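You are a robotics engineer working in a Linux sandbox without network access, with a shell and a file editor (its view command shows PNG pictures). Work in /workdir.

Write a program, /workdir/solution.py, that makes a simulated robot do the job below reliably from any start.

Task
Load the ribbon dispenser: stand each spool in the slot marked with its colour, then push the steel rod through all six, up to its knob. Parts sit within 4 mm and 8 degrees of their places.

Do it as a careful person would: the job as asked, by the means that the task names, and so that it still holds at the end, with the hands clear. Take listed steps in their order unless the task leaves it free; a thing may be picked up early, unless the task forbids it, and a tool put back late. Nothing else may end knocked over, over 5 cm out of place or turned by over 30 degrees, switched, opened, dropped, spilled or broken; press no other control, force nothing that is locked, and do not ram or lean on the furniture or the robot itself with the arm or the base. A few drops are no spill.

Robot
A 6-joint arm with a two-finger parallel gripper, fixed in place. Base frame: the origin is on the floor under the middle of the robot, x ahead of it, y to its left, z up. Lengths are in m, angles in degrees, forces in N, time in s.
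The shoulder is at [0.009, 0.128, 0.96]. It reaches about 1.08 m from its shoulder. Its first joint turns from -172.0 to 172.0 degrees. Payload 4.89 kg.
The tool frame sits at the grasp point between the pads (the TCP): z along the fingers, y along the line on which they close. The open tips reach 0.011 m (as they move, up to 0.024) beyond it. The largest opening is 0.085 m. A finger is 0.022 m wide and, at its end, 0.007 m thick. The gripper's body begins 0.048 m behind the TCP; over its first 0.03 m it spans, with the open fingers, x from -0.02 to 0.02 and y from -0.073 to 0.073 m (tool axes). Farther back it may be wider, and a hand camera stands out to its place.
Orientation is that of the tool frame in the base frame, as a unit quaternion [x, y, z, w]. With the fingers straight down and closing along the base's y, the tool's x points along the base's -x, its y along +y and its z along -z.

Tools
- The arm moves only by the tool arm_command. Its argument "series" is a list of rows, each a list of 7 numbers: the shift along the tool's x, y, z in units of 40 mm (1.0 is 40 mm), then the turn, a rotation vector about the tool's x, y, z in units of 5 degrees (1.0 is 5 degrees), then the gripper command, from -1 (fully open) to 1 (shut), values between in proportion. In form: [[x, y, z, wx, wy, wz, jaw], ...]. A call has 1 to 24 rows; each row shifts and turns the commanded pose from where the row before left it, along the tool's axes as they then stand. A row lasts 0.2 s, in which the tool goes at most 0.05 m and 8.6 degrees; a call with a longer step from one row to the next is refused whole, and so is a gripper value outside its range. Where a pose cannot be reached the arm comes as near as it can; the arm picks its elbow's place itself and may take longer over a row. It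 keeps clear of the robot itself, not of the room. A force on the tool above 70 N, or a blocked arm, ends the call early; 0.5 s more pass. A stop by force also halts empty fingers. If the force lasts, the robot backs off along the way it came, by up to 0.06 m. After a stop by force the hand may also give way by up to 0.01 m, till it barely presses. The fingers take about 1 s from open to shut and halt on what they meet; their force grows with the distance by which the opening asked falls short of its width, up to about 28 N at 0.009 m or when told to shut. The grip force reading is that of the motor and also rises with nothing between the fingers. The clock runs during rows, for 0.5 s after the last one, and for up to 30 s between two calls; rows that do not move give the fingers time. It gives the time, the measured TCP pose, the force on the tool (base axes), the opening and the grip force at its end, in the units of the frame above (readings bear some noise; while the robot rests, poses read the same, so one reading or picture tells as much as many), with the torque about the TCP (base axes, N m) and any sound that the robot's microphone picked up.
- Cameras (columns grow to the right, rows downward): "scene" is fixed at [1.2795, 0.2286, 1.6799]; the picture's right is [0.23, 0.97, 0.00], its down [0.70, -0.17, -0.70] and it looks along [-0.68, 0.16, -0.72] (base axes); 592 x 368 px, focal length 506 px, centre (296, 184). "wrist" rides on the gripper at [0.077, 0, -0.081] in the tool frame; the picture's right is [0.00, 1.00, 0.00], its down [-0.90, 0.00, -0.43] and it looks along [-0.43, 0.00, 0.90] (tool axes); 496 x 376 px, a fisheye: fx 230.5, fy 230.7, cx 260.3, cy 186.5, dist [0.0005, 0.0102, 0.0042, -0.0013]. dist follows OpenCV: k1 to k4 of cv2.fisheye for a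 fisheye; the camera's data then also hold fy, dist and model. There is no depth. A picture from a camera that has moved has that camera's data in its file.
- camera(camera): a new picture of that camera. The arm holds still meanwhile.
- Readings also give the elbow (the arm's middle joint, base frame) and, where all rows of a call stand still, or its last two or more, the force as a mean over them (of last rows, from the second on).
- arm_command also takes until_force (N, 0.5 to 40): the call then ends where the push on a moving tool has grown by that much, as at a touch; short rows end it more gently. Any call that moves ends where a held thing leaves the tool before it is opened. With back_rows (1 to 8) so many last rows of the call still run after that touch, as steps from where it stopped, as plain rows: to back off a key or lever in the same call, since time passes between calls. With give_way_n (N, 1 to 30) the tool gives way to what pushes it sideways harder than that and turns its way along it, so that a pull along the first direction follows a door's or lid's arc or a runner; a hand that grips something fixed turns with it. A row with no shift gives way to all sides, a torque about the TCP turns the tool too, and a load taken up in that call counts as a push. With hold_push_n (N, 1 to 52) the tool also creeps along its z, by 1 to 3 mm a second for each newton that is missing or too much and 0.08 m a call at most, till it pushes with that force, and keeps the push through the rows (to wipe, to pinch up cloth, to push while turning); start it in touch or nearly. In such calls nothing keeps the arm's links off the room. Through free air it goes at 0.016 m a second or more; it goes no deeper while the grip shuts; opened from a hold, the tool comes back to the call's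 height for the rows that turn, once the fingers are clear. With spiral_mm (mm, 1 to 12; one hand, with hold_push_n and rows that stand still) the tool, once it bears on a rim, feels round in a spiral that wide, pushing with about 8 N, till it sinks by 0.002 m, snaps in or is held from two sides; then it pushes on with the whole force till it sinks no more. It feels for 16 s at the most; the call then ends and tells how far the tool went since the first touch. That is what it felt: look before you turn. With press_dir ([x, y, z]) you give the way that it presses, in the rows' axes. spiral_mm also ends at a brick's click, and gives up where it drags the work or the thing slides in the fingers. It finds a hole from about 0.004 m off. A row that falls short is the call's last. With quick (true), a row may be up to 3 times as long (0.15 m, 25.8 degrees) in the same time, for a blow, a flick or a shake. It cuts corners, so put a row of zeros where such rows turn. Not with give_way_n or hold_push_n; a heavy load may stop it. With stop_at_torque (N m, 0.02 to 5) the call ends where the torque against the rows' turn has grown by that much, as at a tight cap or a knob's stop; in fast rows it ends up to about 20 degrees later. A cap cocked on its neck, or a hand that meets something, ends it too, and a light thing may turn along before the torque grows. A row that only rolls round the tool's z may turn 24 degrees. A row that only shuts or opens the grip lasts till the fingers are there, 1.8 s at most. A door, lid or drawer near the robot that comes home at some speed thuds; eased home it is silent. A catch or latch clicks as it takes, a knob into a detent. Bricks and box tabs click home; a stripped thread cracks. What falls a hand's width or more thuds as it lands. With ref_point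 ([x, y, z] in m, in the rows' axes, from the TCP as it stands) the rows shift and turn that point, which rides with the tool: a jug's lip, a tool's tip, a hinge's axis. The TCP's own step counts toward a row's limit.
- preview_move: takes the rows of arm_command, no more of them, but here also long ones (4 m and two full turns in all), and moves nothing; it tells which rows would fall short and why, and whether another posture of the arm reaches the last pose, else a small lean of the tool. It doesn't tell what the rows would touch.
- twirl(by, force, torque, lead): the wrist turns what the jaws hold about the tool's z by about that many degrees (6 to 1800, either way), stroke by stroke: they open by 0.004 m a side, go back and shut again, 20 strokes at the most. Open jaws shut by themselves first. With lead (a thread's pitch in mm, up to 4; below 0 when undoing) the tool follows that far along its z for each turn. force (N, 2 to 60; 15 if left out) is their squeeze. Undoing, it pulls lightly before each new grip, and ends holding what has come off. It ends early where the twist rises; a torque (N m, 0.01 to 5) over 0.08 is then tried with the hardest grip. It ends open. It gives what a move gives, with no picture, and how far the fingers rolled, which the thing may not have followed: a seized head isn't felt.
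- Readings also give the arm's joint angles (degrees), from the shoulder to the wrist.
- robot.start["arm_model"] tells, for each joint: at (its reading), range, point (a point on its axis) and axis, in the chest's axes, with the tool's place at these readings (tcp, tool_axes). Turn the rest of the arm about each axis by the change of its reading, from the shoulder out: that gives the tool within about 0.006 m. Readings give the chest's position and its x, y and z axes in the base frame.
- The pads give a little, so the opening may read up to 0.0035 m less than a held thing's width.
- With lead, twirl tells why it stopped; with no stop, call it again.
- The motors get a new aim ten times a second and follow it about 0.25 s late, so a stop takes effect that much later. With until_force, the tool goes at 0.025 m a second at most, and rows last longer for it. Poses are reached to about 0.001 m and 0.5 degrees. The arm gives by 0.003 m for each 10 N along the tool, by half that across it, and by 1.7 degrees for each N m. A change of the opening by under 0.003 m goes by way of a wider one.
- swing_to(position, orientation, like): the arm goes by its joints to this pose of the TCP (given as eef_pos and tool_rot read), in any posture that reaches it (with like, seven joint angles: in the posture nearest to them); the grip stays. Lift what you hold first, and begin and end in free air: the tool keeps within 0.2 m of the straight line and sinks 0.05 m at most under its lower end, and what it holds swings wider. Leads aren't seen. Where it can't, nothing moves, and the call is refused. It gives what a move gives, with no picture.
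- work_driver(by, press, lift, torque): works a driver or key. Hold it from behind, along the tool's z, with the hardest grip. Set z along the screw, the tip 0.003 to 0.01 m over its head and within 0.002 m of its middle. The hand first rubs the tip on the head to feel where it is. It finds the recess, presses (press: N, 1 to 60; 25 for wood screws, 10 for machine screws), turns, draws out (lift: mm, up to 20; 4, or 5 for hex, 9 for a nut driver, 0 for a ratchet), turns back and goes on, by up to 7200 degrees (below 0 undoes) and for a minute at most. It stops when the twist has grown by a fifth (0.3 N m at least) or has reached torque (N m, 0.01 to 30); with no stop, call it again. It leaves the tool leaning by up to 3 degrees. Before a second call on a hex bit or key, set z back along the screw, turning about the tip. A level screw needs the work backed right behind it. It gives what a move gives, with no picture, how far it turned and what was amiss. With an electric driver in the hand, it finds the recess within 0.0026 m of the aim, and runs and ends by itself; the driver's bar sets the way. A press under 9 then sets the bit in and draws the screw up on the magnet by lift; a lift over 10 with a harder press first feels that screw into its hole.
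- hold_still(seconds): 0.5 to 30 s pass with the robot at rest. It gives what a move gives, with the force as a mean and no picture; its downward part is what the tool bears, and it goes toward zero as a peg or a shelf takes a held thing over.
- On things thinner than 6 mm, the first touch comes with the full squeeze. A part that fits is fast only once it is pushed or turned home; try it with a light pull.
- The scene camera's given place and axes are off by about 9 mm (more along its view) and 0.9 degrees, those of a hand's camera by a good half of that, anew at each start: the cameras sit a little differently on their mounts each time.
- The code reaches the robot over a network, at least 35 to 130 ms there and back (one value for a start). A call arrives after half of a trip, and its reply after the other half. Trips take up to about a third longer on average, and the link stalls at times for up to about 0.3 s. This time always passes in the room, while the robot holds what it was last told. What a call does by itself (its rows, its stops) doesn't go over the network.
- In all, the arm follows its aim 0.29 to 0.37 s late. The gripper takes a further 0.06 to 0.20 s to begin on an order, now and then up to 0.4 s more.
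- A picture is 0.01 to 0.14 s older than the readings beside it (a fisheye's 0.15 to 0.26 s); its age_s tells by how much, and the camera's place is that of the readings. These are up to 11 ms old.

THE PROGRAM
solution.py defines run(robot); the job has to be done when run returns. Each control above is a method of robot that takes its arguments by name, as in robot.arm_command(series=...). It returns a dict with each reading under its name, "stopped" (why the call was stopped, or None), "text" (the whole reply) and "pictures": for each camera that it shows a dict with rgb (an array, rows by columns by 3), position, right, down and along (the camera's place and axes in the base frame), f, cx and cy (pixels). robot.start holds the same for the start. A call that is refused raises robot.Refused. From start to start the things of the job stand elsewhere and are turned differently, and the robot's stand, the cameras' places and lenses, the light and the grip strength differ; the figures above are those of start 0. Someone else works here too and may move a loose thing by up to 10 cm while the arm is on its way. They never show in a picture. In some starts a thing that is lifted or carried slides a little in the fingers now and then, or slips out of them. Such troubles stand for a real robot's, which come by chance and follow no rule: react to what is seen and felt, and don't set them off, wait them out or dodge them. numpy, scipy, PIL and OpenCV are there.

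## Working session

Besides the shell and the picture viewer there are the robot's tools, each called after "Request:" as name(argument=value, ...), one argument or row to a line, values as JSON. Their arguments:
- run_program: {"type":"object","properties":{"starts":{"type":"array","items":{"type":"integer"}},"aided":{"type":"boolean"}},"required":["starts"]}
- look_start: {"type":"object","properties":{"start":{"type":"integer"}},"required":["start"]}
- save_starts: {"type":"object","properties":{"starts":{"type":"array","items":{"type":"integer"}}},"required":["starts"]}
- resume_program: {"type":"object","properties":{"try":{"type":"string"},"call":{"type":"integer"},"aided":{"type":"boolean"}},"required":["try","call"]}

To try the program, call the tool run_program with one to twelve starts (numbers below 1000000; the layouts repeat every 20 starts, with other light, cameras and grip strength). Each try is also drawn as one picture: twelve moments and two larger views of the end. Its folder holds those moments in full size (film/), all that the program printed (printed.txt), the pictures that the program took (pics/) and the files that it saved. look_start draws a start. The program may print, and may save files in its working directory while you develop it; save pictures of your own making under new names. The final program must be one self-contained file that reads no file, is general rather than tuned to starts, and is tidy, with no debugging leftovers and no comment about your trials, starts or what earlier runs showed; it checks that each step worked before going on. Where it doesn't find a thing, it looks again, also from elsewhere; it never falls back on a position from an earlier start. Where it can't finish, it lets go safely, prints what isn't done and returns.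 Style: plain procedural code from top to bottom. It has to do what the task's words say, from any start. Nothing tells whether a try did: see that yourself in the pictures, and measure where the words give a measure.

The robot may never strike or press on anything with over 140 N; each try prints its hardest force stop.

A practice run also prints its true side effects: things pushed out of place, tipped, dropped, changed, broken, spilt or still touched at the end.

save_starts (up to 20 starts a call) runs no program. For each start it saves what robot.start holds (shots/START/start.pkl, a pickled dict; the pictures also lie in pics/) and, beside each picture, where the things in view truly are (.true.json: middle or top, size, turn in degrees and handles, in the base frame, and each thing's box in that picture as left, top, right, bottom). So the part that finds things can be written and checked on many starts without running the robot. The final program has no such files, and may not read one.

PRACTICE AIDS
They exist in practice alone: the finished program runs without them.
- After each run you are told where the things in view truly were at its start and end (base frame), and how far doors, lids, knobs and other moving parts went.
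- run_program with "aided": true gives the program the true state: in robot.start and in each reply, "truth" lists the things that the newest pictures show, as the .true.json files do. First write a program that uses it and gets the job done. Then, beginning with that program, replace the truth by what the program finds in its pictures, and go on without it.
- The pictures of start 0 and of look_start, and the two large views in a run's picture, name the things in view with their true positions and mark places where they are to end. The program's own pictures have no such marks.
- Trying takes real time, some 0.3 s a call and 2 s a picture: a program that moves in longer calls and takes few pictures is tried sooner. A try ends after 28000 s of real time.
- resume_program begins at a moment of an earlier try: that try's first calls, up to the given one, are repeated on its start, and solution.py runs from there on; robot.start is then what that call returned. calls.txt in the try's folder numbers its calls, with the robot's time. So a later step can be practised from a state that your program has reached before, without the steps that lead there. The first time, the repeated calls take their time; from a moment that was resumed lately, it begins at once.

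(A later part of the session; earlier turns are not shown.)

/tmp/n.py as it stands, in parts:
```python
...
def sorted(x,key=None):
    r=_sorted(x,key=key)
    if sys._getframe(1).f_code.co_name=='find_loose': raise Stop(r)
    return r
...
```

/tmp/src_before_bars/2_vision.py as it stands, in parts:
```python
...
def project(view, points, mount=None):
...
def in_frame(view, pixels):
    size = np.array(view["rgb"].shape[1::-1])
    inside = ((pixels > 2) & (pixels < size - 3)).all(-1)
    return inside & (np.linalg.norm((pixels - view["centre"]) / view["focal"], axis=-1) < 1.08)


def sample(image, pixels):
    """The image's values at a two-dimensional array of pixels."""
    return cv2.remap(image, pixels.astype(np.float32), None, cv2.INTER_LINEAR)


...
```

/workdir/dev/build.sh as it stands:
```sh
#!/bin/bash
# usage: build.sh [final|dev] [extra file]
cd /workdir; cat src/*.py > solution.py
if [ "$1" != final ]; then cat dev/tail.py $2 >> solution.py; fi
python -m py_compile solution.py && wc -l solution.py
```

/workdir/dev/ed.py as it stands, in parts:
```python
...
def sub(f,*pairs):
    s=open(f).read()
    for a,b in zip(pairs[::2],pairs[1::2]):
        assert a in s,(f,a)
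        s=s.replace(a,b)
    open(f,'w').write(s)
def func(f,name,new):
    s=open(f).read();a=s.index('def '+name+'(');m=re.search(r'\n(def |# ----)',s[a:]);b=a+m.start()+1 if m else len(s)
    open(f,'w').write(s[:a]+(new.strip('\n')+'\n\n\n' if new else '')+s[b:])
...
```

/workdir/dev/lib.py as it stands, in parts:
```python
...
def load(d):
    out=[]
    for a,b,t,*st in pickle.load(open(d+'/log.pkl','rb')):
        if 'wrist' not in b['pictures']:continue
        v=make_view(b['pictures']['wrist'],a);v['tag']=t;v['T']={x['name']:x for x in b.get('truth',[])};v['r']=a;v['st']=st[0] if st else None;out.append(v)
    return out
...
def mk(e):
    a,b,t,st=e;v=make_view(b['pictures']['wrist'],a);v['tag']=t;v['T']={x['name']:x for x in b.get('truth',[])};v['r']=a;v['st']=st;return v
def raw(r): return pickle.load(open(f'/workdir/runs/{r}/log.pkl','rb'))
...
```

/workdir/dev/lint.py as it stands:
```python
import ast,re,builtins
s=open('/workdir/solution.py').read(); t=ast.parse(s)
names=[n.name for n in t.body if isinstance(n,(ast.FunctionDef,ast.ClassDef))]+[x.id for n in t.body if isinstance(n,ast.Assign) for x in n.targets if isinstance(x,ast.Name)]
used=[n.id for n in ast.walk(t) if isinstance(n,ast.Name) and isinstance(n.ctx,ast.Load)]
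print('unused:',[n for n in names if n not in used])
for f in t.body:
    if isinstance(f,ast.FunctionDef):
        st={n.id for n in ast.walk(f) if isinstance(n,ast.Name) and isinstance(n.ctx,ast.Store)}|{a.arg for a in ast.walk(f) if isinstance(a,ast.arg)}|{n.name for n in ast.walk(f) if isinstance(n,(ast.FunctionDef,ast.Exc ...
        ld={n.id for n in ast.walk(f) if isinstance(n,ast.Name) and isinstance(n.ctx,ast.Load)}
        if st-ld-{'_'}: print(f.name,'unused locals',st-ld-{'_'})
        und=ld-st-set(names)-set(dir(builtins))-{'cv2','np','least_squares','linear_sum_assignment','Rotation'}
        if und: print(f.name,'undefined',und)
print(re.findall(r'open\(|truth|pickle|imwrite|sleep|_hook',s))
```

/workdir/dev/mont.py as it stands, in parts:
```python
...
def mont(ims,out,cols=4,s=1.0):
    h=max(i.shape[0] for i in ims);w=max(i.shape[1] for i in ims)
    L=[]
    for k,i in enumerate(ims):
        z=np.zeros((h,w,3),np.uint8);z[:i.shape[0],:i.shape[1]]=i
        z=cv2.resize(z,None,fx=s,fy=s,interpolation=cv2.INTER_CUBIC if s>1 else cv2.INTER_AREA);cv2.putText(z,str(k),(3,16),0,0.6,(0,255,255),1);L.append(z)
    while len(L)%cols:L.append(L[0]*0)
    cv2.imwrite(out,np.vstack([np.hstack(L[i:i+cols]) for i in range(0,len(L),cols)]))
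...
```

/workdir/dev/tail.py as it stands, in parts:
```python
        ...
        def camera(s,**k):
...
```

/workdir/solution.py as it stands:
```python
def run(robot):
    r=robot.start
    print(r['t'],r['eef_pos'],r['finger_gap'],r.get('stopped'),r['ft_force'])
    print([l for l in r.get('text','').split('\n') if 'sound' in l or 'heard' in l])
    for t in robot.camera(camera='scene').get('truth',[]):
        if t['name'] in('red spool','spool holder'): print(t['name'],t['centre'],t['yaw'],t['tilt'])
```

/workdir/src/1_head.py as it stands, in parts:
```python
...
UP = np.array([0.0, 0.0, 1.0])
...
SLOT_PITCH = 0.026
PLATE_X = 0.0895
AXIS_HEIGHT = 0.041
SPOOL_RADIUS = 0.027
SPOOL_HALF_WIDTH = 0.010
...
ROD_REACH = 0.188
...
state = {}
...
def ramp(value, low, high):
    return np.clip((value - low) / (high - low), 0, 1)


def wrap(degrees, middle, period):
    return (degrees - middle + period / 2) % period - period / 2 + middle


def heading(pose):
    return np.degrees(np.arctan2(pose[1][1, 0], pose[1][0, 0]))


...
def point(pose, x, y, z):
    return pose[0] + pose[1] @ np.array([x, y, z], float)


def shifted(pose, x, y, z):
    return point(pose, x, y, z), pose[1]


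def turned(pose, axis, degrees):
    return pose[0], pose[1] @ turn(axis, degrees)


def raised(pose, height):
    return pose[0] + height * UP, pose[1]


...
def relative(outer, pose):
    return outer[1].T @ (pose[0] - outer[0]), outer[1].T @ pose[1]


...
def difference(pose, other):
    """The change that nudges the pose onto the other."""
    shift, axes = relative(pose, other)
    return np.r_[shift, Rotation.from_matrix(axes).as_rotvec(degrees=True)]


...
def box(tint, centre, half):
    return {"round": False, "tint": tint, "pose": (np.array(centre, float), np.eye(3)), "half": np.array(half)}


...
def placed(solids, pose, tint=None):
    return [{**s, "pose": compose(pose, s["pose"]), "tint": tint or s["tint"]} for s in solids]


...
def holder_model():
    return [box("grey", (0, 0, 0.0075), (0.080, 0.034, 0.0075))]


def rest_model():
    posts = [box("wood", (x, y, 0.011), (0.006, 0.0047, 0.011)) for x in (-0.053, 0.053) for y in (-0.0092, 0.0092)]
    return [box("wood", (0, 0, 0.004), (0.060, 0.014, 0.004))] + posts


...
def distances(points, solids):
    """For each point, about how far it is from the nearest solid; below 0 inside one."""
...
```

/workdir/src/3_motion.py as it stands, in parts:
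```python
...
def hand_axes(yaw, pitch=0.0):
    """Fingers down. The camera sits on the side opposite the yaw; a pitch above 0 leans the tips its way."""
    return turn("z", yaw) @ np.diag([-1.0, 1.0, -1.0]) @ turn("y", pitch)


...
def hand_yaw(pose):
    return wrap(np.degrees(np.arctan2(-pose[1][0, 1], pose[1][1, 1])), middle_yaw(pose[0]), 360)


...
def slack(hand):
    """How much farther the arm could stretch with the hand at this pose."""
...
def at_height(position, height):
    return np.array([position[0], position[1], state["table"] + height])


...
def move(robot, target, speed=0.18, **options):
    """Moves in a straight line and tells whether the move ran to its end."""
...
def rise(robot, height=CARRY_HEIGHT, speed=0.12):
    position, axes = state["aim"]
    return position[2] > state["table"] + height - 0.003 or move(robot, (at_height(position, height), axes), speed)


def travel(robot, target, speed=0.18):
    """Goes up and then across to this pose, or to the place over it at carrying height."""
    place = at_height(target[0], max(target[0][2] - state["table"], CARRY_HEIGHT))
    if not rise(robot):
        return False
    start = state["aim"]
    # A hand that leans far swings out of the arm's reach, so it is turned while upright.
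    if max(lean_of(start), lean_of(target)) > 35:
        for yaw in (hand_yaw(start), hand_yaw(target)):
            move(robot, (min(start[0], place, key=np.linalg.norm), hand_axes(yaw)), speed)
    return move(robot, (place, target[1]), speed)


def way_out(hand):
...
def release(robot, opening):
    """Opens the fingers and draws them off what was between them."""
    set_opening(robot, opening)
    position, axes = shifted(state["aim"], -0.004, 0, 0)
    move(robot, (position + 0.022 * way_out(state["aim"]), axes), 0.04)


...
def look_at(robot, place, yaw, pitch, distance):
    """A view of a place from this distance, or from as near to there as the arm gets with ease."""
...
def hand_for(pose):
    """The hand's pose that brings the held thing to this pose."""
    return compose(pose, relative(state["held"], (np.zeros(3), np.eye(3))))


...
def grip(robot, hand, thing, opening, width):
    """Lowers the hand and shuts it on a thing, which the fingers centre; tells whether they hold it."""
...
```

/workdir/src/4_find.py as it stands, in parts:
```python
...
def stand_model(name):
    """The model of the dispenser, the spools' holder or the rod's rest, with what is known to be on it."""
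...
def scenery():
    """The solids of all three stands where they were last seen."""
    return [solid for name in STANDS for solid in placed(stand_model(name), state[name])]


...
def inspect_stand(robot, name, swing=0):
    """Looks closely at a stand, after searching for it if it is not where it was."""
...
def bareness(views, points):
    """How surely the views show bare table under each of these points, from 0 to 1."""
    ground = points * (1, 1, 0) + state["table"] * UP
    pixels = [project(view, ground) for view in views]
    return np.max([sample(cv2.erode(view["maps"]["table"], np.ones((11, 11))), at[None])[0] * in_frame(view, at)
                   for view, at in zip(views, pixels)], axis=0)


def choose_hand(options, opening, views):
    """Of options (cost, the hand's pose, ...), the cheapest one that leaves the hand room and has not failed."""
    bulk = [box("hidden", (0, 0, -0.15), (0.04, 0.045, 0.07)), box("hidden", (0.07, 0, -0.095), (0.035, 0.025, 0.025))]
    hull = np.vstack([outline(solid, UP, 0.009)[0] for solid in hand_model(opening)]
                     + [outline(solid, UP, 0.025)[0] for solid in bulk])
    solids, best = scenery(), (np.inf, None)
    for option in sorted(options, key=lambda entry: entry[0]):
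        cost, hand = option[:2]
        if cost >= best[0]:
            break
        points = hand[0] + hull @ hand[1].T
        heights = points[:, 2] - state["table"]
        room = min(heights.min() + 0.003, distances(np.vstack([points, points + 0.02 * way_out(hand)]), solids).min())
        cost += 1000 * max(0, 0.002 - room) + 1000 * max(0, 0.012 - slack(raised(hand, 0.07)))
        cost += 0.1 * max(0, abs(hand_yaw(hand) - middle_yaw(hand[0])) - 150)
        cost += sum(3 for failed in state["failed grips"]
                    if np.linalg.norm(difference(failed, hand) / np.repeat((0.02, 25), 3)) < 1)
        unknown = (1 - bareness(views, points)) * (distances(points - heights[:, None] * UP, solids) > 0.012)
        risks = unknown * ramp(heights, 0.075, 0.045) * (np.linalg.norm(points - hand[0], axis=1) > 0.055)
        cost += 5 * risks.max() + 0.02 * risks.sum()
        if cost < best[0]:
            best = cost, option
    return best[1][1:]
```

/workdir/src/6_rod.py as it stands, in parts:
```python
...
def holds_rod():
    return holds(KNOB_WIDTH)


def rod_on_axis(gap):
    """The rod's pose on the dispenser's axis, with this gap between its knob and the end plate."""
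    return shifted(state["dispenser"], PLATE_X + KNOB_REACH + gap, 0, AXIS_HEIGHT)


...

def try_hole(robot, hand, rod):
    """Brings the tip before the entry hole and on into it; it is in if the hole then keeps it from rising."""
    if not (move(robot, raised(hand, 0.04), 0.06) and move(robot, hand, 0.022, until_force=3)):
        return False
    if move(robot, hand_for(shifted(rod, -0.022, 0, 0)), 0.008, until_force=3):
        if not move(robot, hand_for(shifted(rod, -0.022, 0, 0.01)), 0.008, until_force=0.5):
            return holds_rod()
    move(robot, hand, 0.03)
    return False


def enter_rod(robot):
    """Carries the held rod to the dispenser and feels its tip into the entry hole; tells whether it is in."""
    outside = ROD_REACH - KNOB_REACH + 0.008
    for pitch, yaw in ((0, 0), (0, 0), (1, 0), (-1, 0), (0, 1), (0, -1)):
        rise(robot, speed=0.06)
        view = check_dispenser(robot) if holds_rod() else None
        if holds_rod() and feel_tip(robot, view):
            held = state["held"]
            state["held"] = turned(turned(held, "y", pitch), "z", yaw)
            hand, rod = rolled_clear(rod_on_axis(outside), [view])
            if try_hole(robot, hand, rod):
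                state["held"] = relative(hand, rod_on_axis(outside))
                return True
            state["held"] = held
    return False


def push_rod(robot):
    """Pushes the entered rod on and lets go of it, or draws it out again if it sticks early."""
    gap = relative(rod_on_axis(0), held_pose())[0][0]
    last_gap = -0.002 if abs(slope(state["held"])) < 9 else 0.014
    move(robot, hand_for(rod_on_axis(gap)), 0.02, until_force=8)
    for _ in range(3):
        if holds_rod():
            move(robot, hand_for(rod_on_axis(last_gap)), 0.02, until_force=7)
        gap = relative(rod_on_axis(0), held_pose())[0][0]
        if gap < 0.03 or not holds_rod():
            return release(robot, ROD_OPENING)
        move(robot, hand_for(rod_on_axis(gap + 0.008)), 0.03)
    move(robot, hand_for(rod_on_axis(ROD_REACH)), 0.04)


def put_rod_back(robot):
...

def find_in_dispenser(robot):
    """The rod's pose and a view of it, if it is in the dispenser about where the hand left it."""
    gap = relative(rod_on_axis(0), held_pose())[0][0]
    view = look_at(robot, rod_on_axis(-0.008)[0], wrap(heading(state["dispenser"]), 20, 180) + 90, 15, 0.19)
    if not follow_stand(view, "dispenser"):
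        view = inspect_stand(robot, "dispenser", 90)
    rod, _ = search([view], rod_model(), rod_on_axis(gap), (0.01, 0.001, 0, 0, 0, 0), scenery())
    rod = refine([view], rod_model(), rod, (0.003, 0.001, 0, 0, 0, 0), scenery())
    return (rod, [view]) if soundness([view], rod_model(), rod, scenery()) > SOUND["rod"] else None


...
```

```bash
cd /workdir && dev/build.sh final && cmp solution.py dev/final_v4.py; sed -n 265,345p solution.py; sed -n 495,506p solution.py; sed -n 736,882p solution.py; ls -d runs/*/log.pkl | tail -60 | tr '\n' ' '; cat dev/mont.py; cat dev/ed.py
```

```text
1382 solution.py


# ---------------------------------------------------------------- pictures

def balanced(rgb):
    """The picture without the colour casts of camera and lamps, as told by the table: the greenest pale surface."""
    shares = (rgb + 1) / (rgb.mean(-1, keepdims=True) + 1)
    pale = (rgb.mean(-1) > 35) & (rgb.max(-1) < 250) & (np.abs(shares - TABLE_RGB) < (0.22, 0.12, 0.22)).all(-1)
    if pale.sum() < 5000:
        return rgb
    table = pale & (np.abs(shares[..., 1] - np.percentile(shares[pale, 1], 90)) < 0.03)
    sums = np.dstack([shares * table[..., None], table])
    sums = cv2.blur(cv2.blur(sums, (61, 61)), (61, 61)) + 0.05 * sums.mean((0, 1)) + 1e-6
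    return rgb * TABLE_RGB * sums[..., 3:] / sums[..., :3]


def tint_maps(rgb):
    """For each tint, how well each pixel matches it, from 0 to 1."""
    hue, saturation, value = cv2.split(cv2.cvtColor((rgb + 3) / 258, cv2.COLOR_RGB2HSV))
    maps = {}
    for name, (middle, width, least, most) in TINTS.items():
        maps[name] = (ramp(np.abs(wrap(hue - middle, 0, 360)), 1.25 * width, 0.75 * width)
                      * ramp(saturation, 0.75 * least, 1.25 * least) * ramp(saturation, most + 0.08, most - 0.08))
    weight = cv2.blur(maps["table"], (121, 121)) + 0.01
    overall = (value * maps["table"]).sum() / (maps["table"].sum() + 1)
    shade = value * weight / (cv2.blur(value * maps["table"], (121, 121)) + 0.01 * overall + 1e-6)
    grey = ramp(saturation, 0.30, 0.18) * (1 - maps["table"])
    maps["black"] = ramp(shade, 0.55, 0.3) * ramp(saturation, 0.45, 0.3)
    maps["white"] = maps["white face"] = grey * ramp(shade, 0.45, 1.0)
    maps["grey"] = grey * ramp(shade, 0.2, 0.4)
    maps["table"] = maps["table"] * ramp(shade, 0.2, 0.4)
    maps["label"] = np.minimum(sum(maps[colour] for colour in COLOURS if colour != "white"), 1)
    maps["bore"] = 0 * grey
    return {name: image.astype(np.float32) for name, image in maps.items()}


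def make_view(picture, reading):
    axes = np.array([picture["right"], picture["down"], picture["along"]]).T @ CAMERA_AXES.T
    rgb = balanced(cv2.GaussianBlur(picture["rgb"].astype(np.float32), (0, 0), 0.7))
    light = cv2.GaussianBlur(100 * (picture["rgb"].astype(np.float32) / 100) ** 2.2, (0, 0), 0.7)
    return {"rgb": rgb, "light": light, "maps": tint_maps(rgb), "gap": reading["finger_gap"],
            "tool": (np.array(reading["eef_pos"]), Rotation.from_matrix(axes).as_matrix()),
            "focal": np.array([picture["f"], picture["fy"]]),
            "centre": np.array([picture["cx"], picture["cy"]]), "dist": np.array(picture["dist"])}


def camera_pose(view, mount=None):
    return compose(view["tool"], nudged((CAMERA_PLACE, CAMERA_AXES), state["mount"] if mount is None else mount))


def project(view, points, mount=None):
    eye, axes = camera_pose(view, mount)
    local = (points - eye) @ axes
    radius = np.hypot(local[..., 0], local[..., 1]) + 1e-12
    angle = np.minimum(np.arctan2(radius, local[..., 2]), 1.6)
    bent = angle * np.polyval([*view["dist"][::-1], 1], angle ** 2)
    return view["centre"] + view["focal"] * local[..., :2] * (bent / radius)[..., None]


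def in_frame(view, pixels):
    size = np.array(view["rgb"].shape[1::-1])
    inside = ((pixels > 2) & (pixels < size - 3)).all(-1)
    return inside & (np.linalg.norm((pixels - view["centre"]) / view["focal"], axis=-1) < 1.08)


def sample(image, pixels):
    """The image's values at a two-dimensional array of pixels."""
    return cv2.remap(image, pixels.astype(np.float32), None, cv2.INTER_LINEAR)


def visible(view, points, others=()):
    eye = camera_pose(view)[0]
    depth, _ = cast(eye, unit(points - eye), placed(hand_model(view["gap"]), view["tool"]) + list(others))
    return in_frame(view, project(view, points)) & (depth > np.linalg.norm(points - eye, axis=1) - 0.001)


def borders(view, solids, others, offsets, spacing=4):
    """Where the view should show one tint next to another, so many pixels to either side of an edge.

    Gives the points on the edges, the steps to one side, and the tints on that side and the other.
    """
            count += len(surface)
    return total / count


def level_grid(view, height, cell):
    """A grid of places at this height around the camera, their pixels, and which of them are in sight."""
    line = np.arange(-0.55, 0.55, cell)
    eye = camera_pose(view)[0]
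    grid = np.stack(np.broadcast_arrays(eye[0] + line[:, None], eye[1] + line, height), -1)
    return grid, project(view, grid), visible(view, grid.reshape(-1, 3)).reshape(grid.shape[:2])


def holder_place(x):
    return np.array([x, 0, HOLDER_AXIS_HEIGHT]), np.eye(3)


def stocked_holder(stock):
    return holder_model() + [s for colour, x in stock for s in placed(spool_model(colour), holder_place(x))]


def stand_model(name):
    """The model of the dispenser, the spools' holder or the rod's rest, with what is known to be on it."""
    if name == "dispenser":
        return dispenser_model(state["labels"]) + [
            s for colour in state["loaded"]
            for s in placed(spool_model(colour), relative(state["dispenser"], seat_pose(colour)))]
    if name == "holder":
        return stocked_holder(state["stock"].items() if "stock" in state else [("label", slot_x(i)) for i in range(6)])
    return rest_model() + (placed(rod_model(), ROD_IN_REST) if state["rod at rest"] else [])


def scenery():
    """The solids of all three stands where they were last seen."""
    return [solid for name in STANDS for solid in placed(stand_model(name), state[name])]


def overviews(robot, middle):
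    """Views from high over this place, then from around it."""
    for dx, dy, yaw in ((0, 0, 90), (0.12, 0.08, 60), (-0.12, 0.08, 110), (0, -0.12, 90), (0.3, 0, 0), (0, 0.2, 90)):
        yield look_at(robot, at_height(middle + (dx, dy, 0), 0), yaw, 15, 0.38)


def landmarks(name):
    """The patches that give a stand away: their tints, size, height and possible places along the stand."""
    if name == "dispenser":
        return [(("wood", "label"), 0.09, 0.03, (-0.03, 0, 0.03))]
    if name == "rest":
        return [(("wood",), 0.05, 0.015, (-0.03, 0, 0.03)), (("black",), 0.025, 0.02, (0.088,))]
    if "stock" not in state:
        return [(("blue",), 0.035, 0.05, [slot_x(slot) for slot in range(3)])]
    return [((colour,), 0.035, 0.05, (x,)) for colour, x in state["stock"].items()][:3]


def spot_stand(view, name):
    """The rough pose of a stand if this view shows it."""
    guesses = [(at_height(place - x * turn("z", yaw)[:, 0], 0), turn("z", yaw))
               for tints, size, height, offsets in landmarks(name)
               for place in patches(view, tints, state["table"] + height, size, 6 if "wood" in tints else 3)
               for x in offsets for yaw in range(0, 360, 20)]
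    guesses = [guess for guess in guesses
               if visible(view, np.array([point(guess, x, 0, 0.02) for x in (-0.04, 0, 0.04)])).all()]
    pose, sound = best_fit([view], stand_model(name), guesses, (0.016, 0.016, state["doubt"], 0, 0, 11))
    return pose if sound > SOUND[name] else None


def find_stand(robot, name, middle):
    for view in overviews(robot, middle):
        pose = spot_stand(view, name)
        if pose is not None:
            state[name] = pose
            return
    raise Unfinished(f"the {name} was not found")


def follow_stand(view, name, others=()):
    """Updates a stand's pose from a close view; tells whether it is still about where it was."""
    model = stand_model(name)
    pose = at_height(state[name][0], 0), state[name][1]
    pose, _ = search([view], model, pose, (0.014, 0.014, 0, 0, 0, 6), others)
    pose = refine([view], model, pose, (0.003, 0.003, 0, 0, 0, 2), others)
    if soundness([view], model, pose, others) < SOUND[name]:
        return False
    change = difference(state[name], pose)
    slight = np.linalg.norm(change[:3]) < 0.002 and abs(change[5]) < 1
    state[name] = nudged(state[name], 0.35 * change) if slight else pose
    return True


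def inspect_stand(robot, name, swing=0):
    """Looks closely at a stand, after searching for it if it is not where it was."""
    for yaw in (swing, swing, 45, 90 - swing):
        pose = state[name]
        view = look_at(robot, at_height(pose[0], 0.03), wrap(heading(pose), 20, 180) + yaw, 15, 0.21)
        if follow_stand(view, name):
            return view
        find_stand(robot, name, pose[0])
    raise Unfinished(f"the {name} could not be made out")


def work_area(robot):
    """The middle of the part of the table that the scene camera shows within the arm's reach."""
    scene = robot.start["pictures"]["scene"]
    table = tint_maps(balanced(cv2.GaussianBlur(scene["rgb"].astype(np.float32), (0, 0), 1)))["table"]
    rows, columns = np.indices(table.shape).reshape(2, -1, 1)
    rays = (columns - scene["cx"]) * scene["right"] + (rows - scene["cy"]) * scene["down"]
    rays = rays / scene["f"] + scene["along"]
    places = scene["position"] + rays * (state["table"] - scene["position"][2]) / np.minimum(rays[:, 2:], -0.01)
    near = np.linalg.norm(places - state["base"], axis=1) < 0.95
    return np.average(places, 0, (table.ravel() + 0.001) * near + 1e-9)


def survey(robot):
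    """Finds the three stands: first any of them, then the others from there."""
    for view in overviews(robot, work_area(robot)):
        state.update({name: spot_stand(view, name) for name in STANDS})
        found = [state[name][0] for name in STANDS if state[name]]
        if found:
            break
    else:
        raise Unfinished("the things of the job were not found")
    for name in STANDS:
        if not state[name]:
            find_stand(robot, name, np.mean(found, axis=0))


def study_dispenser(robot):
    """Reads the labels and measures the dispenser's pose, the table's height and the camera's mount."""
    middle, yaw = at_height(state["dispenser"][0], 0.03), wrap(heading(state["dispenser"]), 20, 180)
    views = [look_at(robot, middle, yaw + 90, 25, 0.19)]
    guesses = [nudged(state["dispenser"], np.array([0, 0, 0, 0, 0, flip])) for flip in (0, 180)]
    pose, _ = best_fit(views, dispenser_model(), guesses, (0.02, 0.02, 0.015, 0, 0, 6))
    pose = refine(views, dispenser_model(), pose, (0.01, 0.01, 0.01, 0, 0, 5))
    labels, clearness = read_colours(views[0], pose, -0.030, 0.026)
    if clearness < 0.3:
        return False
    model = dispenser_model(labels)
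    views += [look_at(robot, point(pose, x, y, 0.03), yaw + swing, pitch, 0.18) for x, y, swing, pitch in (
        (0, 0, 150, 0), (0.09, 0, 90, -12), (-0.09, 0, 90, 5), (0, 0, 0, 25), (0, 0.08, -30, 0), (0, -0.08, 0, 0))]
    fits = [search([view], model, pose, (0.018, 0.018, 0.008, 0, 0, 3)) for view in views]
    if min(rating for _, rating in fits) < 0.45:
        return False
    poses = [refine([view], model, fit[0], (0.01, 0.01, 0.01, 0, 0, 3)) for view, fit in zip(views, fits)]
    pose, scatter = fit_mount(views, model, poses)
    if scatter > 0.8 or min(soundness([view], model, pose) for view in views) < SOUND["dispenser"]:
        state["mount"] = np.zeros(6)
        return False
    state.update(dispenser=pose, labels=labels, table=pose[0][2], doubt=0)
    return True


def study_holder(robot):
    """Reads which spool stands where in the holder."""
    view = inspect_stand(robot, "holder")
    colours, clearness = read_colours(view, state["holder"], 0, HOLDER_AXIS_HEIGHT + 0.0255)
    if clearness < 0.3:
        return False
    state["stock"] = {colour: slot_x(slot) for slot, colour in enumerate(colours)}
    return True

runs/019_start27/log.pkl runs/019_start33/log.pkl runs/019_start40/log.pkl runs/019_start44/log.pkl runs/019_start48/log.pkl runs/019_start51/log.pkl runs/021_start107/log.pkl runs/021_start109/log.pkl runs/028_start211/log.pkl runs/028_start213/log.pkl runs/028_start225/log.pkl runs/028_start229/log.pkl runs/028_start231/log.pkl runs/028_start268/log.pkl runs/028_start281/log.pkl runs/028_start283/log.pkl runs/028_start295/log.pkl runs/028_start306/log.pkl runs/029_start213/log.pkl runs/030_start218/log.pkl runs/030_start231/log.pkl runs/030_start247/log.pkl runs/030_start263/log.pkl runs/030_start268/log.pkl runs/030_start281/log.pkl runs/031_start27/log.pkl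 runs/032_start33/log.pkl runs/033_start33/log.pkl runs/034_start44/log.pkl runs/035_start60/log.pkl runs/035_start62/log.pkl runs/035_start65/log.pkl runs/035_start66/log.pkl runs/035_start70/log.pkl runs/035_start72/log.pkl runs/035_start74/log.pkl runs/035_start77/log.pkl runs/036_start66/log.pkl runs/037_start66/log.pkl runs/038_start66/log.pkl runs/039_start27/log.pkl runs/040_start44/log.pkl runs/050_start500/log.pkl runs/050_start503/log.pkl runs/050_start506/log.pkl runs/050_start509/log.pkl runs/050_start511/log.pkl runs/050_start514/log.pkl runs/050_start517/log.pkl runs/050_start522/log.pkl runs/051_start503/log.pkl runs/052_start521/log.pkl runs/052_start524/log.pkl runs/052_start525/log.pkl runs/052_start527/log.pkl runs/052_start528/log.pkl runs/052_start532/log.pkl runs/052_start533/log.pkl runs/052_start539/log.pkl runs/055_start613/log.pkl import sys,cv2,numpy as np
def mont(ims,out,cols=4,s=1.0):
    h=max(i.shape[0] for i in ims);w=max(i.shape[1] for i in ims)
    L=[]
    for k,i in enumerate(ims):
        z=np.zeros((h,w,3),np.uint8);z[:i.shape[0],:i.shape[1]]=i
        z=cv2.resize(z,None,fx=s,fy=s,interpolation=cv2.INTER_CUBIC if s>1 else cv2.INTER_AREA);cv2.putText(z,str(k),(3,16),0,0.6,(0,255,255),1);L.append(z)
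    while len(L)%cols:L.append(L[0]*0)
    cv2.imwrite(out,np.vstack([np.hstack(L[i:i+cols]) for i in range(0,len(L),cols)]))
if __name__=='__main__':
    mont([cv2.imread(f) for f in sys.argv[4:]],sys.argv[1],int(sys.argv[2]),float(sys.argv[3]))
import re
def sub(f,*pairs):
    s=open(f).read()
    for a,b in zip(pairs[::2],pairs[1::2]):
        assert a in s,(f,a)
        s=s.replace(a,b)
    open(f,'w').write(s)
def func(f,name,new):
    s=open(f).read();a=s.index('def '+name+'(');m=re.search(r'\n(def |# ----)',s[a:]);b=a+m.start()+1 if m else len(s)
    open(f,'w').write(s[:a]+(new.strip('\n')+'\n\n\n' if new else '')+s[b:])
H,VI,M,F,S,R,J=['/workdir/src/'+n for n in('1_head.py','2_vision.py','3_motion.py','4_find.py','5_spools.py','6_rod.py','7_run.py')]
```

```bash
cd /workdir && cat > /tmp/b.py <<'E'
exec(open('/workdir/dev/lib.py').read())
import os,re
by={}
for f in sorted(glob.glob('/workdir/runs/*/log.pkl')):
    r=f.split('/')[-2]
    if int(r[:3])<8: continue
    by.setdefault(int(r.split('start')[1])%20,[]).append(r)
ims=[];keep={}
for k in range(20):
    for r in by.get(k,[])[::-1]:
        try: L=raw(r)
        except Exception as e: continue
        if len(L)<25 or len(L[0])<4: continue
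        st=next((e[3] for e in L if 'stock' in e[3]),None)
        if not st: continue
        state.update(st);state['mount']=np.array(st['mount'])[:6]
        vs=[mk(e) for e in L[:1]]
        keep[k]=r
        xs=np.arange(.15,1.0,.0025);ys=np.arange(0.0,.95,.0025)
        G=np.stack(np.broadcast_arrays(xs[:,None],ys[None],.72),-1)
        v=vs[0];px=project(v,G)
        im=(sample(v['rgb'].astype(np.float32),px)*in_frame(v,px)[...,None]).clip(0,255).astype(np.uint8)[...,::-1].copy()
        q=np.array([point(st['dispenser'],x,y,0) for x,y in((.09,-.02),(.3,-.02),(.3,.02),(.09,.02))])
        cv2.polylines(im,[np.c_[(q[:,1]-ys[0])/.0025,(q[:,0]-xs[0])/.0025].astype(np.int32)],True,(0,255,0),1)
        ims.append(im);break
    else: ims.append(np.zeros((10,10,3),np.uint8))
print(keep)
mont(ims,'/tmp/a.png',5,.9)
E
python /tmp/b.py
```

```text
{0: '050_start500', 1: '052_start521', 2: '050_start522', 3: '050_start503', 4: '052_start524', 5: '052_start525', 6: '050_start506', 7: '052_start527', 8: '052_start528', 9: '050_start509', 10: '035_start70', 11: '050_start511', 12: '052_start532', 13: '055_start613', 14: '050_start514', 15: '028_start295', 16: '018_start36', 17: '050_start517', 18: '030_start218', 19: '052_start539'}
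```

View /tmp/a.png

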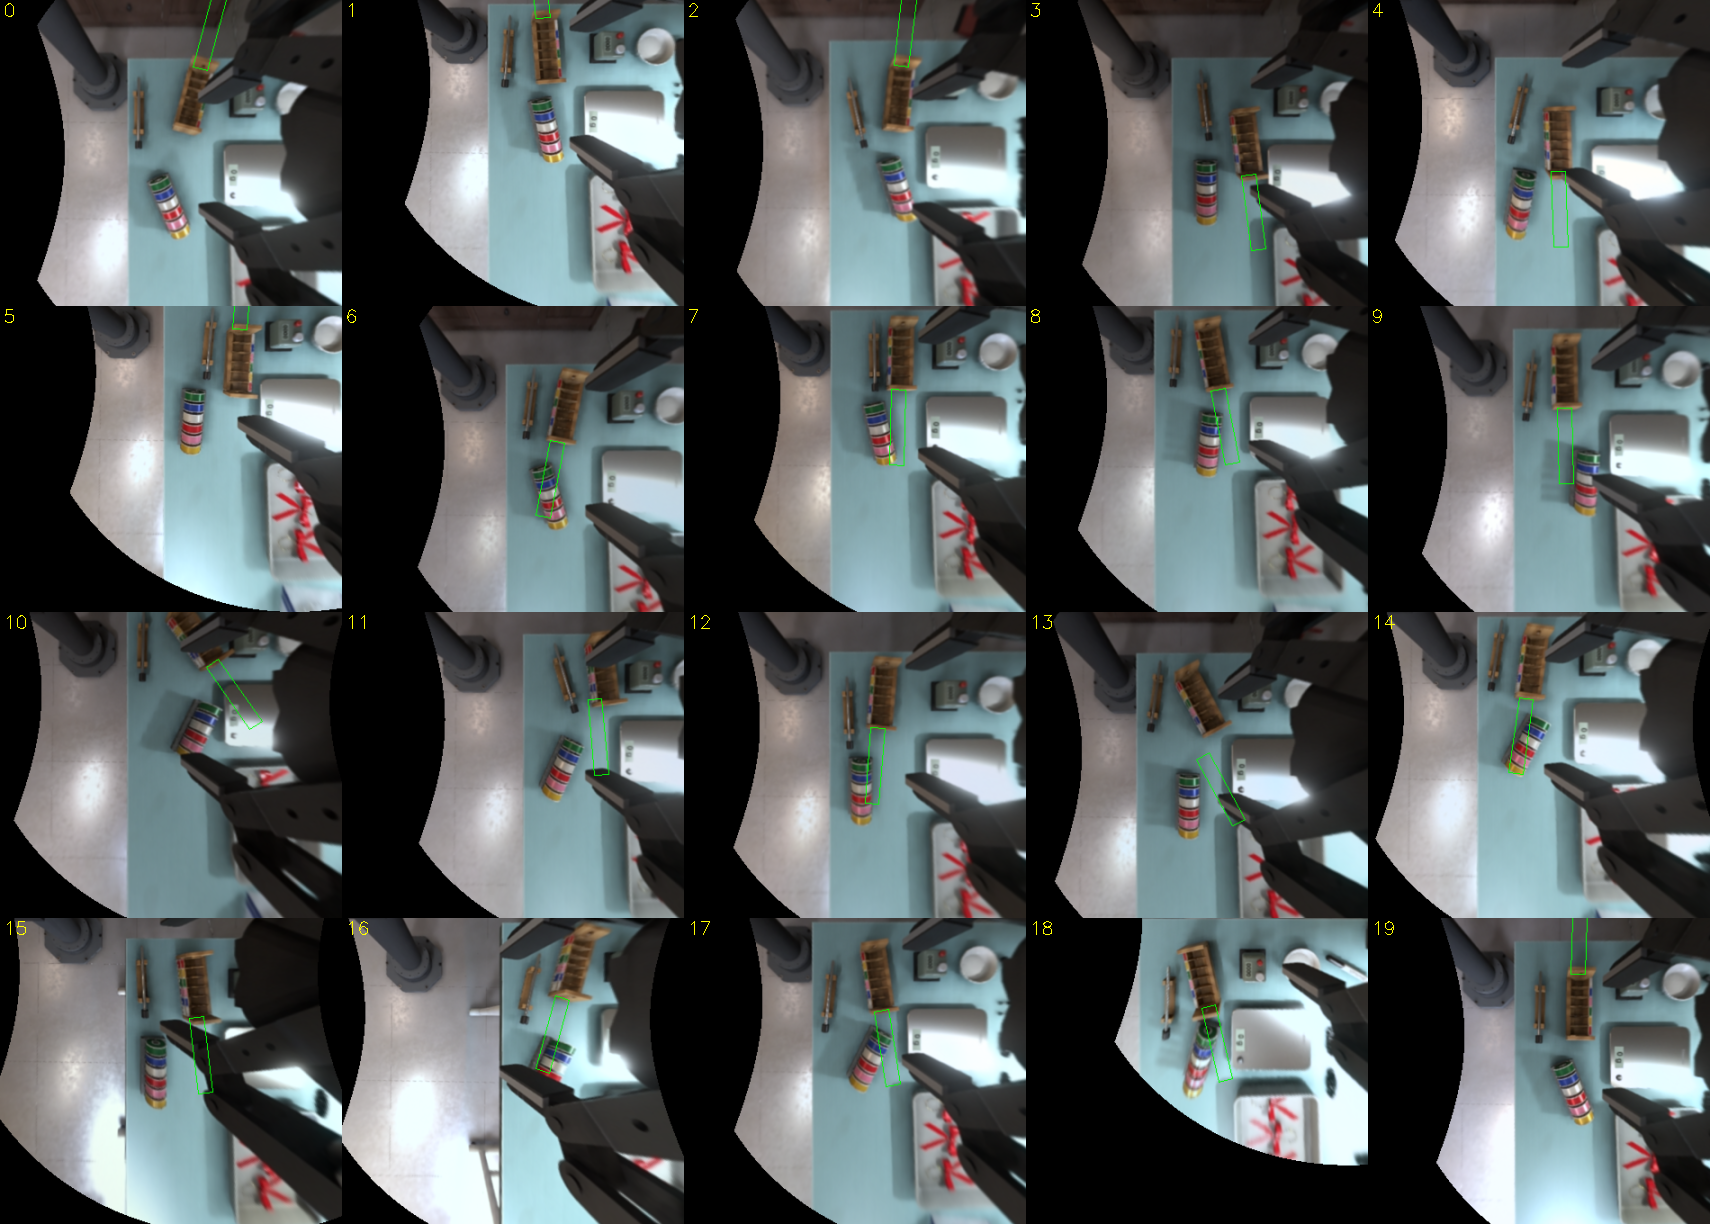

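```bash
cd /workdir && cat > /tmp/e.py <<'E'
exec(open('/workdir/dev/ed.py').read())
sub(H,'PLATE_X = 0.0895\n','PLATE_X = 0.0895\nPLATE_WIDTH = 0.068\n')
sub(M,'''            move(robot, (min(start[0], place, key=np.linalg.norm), hand_axes(yaw)), speed)
''','''            move(robot, (min(start[0], place, key=np.linalg.norm), hand_axes(yaw)), speed)
            if state["reading"]["stopped"]:
                return False
''')
sub(F,'''def choose_hand(''','''def clutter(views, points):
    """How likely something other than the three stands is on the table under each of these points, from 0 to 1."""
    return (1 - bareness(views, points)) * (distances(points * (1, 1, 0) + state["table"] * UP, scenery()) > 0.012)


def choose_hand(''',
'''        unknown = (1 - bareness(views, points)) * (distances(points - heights[:, None] * UP, solids) > 0.012)
        risks = unknown * ramp(heights, 0.075, 0.045) * (np.linalg.norm(points - hand[0], axis=1) > 0.055)
''','''        exposed = ramp(heights, 0.075, 0.045) * (np.linalg.norm(points - hand[0], axis=1) > 0.055)
        risks = exposed * clutter(views, points, solids)
''',
'def clutter(views, points):','def clutter(views, points, solids):',
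'something other than the three stands is','something other than these solids is',
'* UP, scenery()) > 0.012','* UP, solids) > 0.012')
func(R,'try_hole','''
def try_hole(robot, hand, rod):
    """Moves the tip on into the entry hole; it is in if the hole then keeps it from rising."""
    if move(robot, hand_for(shifted(rod, -0.022, 0, 0)), 0.008, until_force=3):
        if not move(robot, hand_for(shifted(rod, -0.022, 0, 0.01)), 0.008, until_force=0.5):
            return holds_rod()
    move(robot, hand, 0.03)
    return False
''')
sub(R,'''            if try_hole(robot, hand, rod):
                state["held"] = relative(hand, rod_on_axis(outside))
                return True
            state["held"] = held
''','''            before_hole = move(robot, raised(hand, 0.04), 0.06) and move(robot, hand, 0.022, until_force=3)
            if before_hole and try_hole(robot, hand, rod):
                state["held"] = relative(hand, rod_on_axis(outside))
                return True
            state["held"] = held
            if not before_hole:
                break
''','''def find_in_dispenser(''','''def roomiest_pose(views):
    """The dispenser's pose near its present one at which the rod's run-up is freest and best in reach."""
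    run_up = np.array([(PLATE_X + x, y, 0) for x in np.linspace(0.03, 0.23, 11) for y in np.linspace(-0.04, 0.04, 5)])
    foot = np.array([(x, y, 0.005) for x in np.linspace(-0.098, 0.098, 13) for y in np.linspace(-0.042, 0.042, 5)])
    solids, neighbours = scenery(), placed(holder_model(), state["holder"]) + placed(rest_model(), state["rest"])
    options = []
    for steps in np.indices((7, 7, 9)).reshape(3, -1).T - (3, 3, 4):
        pose = turned(shifted(state["dispenser"], 0.01 * steps[0], 0.01 * steps[1], 0), "z", 5 * steps[2])
        way, ground = pose[0] + run_up @ pose[1].T, pose[0] + foot @ pose[1].T
        cost = 0.2 * np.linalg.norm(steps) + 0.5 * clutter(views, way, solids).sum()
        cost += 2 * clutter(views, ground, solids).sum() + 2000 * max(0, -distances(ground, neighbours).min())
        cost += 100 * max(0, 0.035 - slack((point(pose, PLATE_X + ROD_REACH, 0, AXIS_HEIGHT), hand_axes(0))))
        options.append((cost, pose))
    return min(options, key=lambda entry: entry[0])[1]


def make_room(robot):
    """Slides the dispenser a little by an end plate if that gives the rod a freer run-up."""
    inspect_stand(robot, "dispenser")
    start = state["dispenser"]
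    views = [look_at(robot, point(start, x, 0, 0), yaw, 0, 0.3) for x, yaw in ((0, 0), (0.27, 0), (0.2, 90))]
    target = roomiest_pose(views)
    if np.allclose(difference(start, target), 0):
        return
    hands = [(point(start, end * (PLATE_X - 0.004), 0, 0.05), hand_axes(heading(start) + yaw))
             for end in (-1, 1) for yaw in (0, 180)]
    hand = choose_hand([(abs(hand_yaw(hand) - 20) / 200, hand) for hand in hands], 0.085, views)[0]
    inspect_stand(robot, "dispenser")
    if np.linalg.norm(state["dispenser"][0] - start[0]) < 0.003 and grip(robot, hand, start, 0.085, PLATE_WIDTH):
        move(robot, hand_for(target), 0.015, until_force=12)
        release(robot, 0.085)
        state["dispenser"] = target
        inspect_stand(robot, "dispenser")


def find_in_dispenser(''',
'''        if holds_rod():
            put_rod_back(robot)
            entered, setbacks = False, setbacks + 1
        if setbacks > 3:
            break
        rise(robot)
        state["opening"] = 0.085
        found = find_in_dispenser(robot) if entered else None
''','''        hindered = holds_rod()
        if hindered:
            put_rod_back(robot)
            entered, setbacks = False, setbacks + 1
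        if setbacks > 3:
            break
        rise(robot)
        state["opening"] = 0.085
        if hindered:
            make_room(robot)
        found = find_in_dispenser(robot) if entered else None
''')
E
python /tmp/e.py && dev/build.sh final && python dev/lint.py
cat > dev/cramp.py <<'E'

# test fixture: before the rod's turn, the robot itself drags the dispenser to a cramped pose
_TRACE+=['make_room','roomiest_pose']
_thread=thread_rod
def thread_rod(robot):
    T={t['name']:t for t in robot.start['truth']}
    sc=np.array(T['kitchen scale']['centre'])
    rng=np.random.default_rng(int(robot.start['pictures']['scene']['rgb'].sum())%100000)
    d=state['dispenser'];best=None
    foot=np.array([(x,y,0.005) for x in np.linspace(-0.095,0.095,13) for y in np.linspace(-0.04,0.04,5)])
    nb=placed(holder_model(),state['holder'])+placed(stand_model('rest'),state['rest'])+[box('x',at_height(sc,0),(.085,.11,.02)),box('x',at_height(sc+(-.205,-.05,0),0),(.05,.05,.05)),box('x',at_height(sc+(.27,0,0),0),(.15,.11,.05))]
    for _ in range(20000):
        ch=rng.uniform(-1,1,3)*(.11,.11,25)
        p=turned(shifted(d,ch[0],ch[1],0),'z',ch[2])
        k=point(p,PLATE_X+.196,0,0)-sc
        if distances(p[0]+foot@p[1].T,nb).min()>0.002 and k[0]>.135 and k[1]>-.10 and min(distances(q[0]+foot@q[1].T,nb).min() for q in [turned(shifted(d,f*ch[0],f*ch[1],0),'z',f*ch[2]) for f in(.3,.5,.7)])>-.002: best=p;break
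    print('fixture',d[0],heading(d),best and (best[0],heading(best),k))
    if best:
        hand=point(d,PLATE_X-.004,0,.05),hand_axes(wrap(heading(d),20,180))
        if grip(robot,hand,d,.085,PLATE_WIDTH):
            move(robot,hand_for(best),.02,until_force=12);release(robot,.085)
        inspect_stand(robot,'dispenser')
    _thread(robot)
E
dev/build.sh dev dev/cramp.py; python - <<'E'
import pickle,glob,json
for f in sorted(glob.glob('/workdir/shots/*/pics/*scene.true.json'))[:20]:
    J=json.load(open(f));J=J if isinstance(J,list) else J.get('things',J)
    print(f.split('/')[3],[t['name'] for t in J if 'scale' in t['name']])
E
```

```text
1429 solution.py
unused: ['run']
[]
1508 solution.py
0 []
1 []
10 ['kitchen scale tare button']
11 []
12 []
13 []
14 []
15 []
16 []
17 []
18 ['kitchen scale tare button', 'kitchen scale']
19 []
2 []
200 ['kitchen scale tare button']
201 []
202 []
203 []
204 []
205 []
206 []
```

```bash
cd /workdir && python - <<'E'
exec(open('/workdir/dev/ed.py').read())
sub('/workdir/dev/cramp.py',"""    T={t['name']:t for t in robot.start['truth']}
""","""    look_at(robot,state['dispenser'][0]+(.1,.15,0),0,0,.35)
    T={t['name']:t for t in robot.camera(camera='wrist')['truth']}
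""")
E
dev/build.sh dev dev/cramp.py
```

```text
1509 solution.py
```

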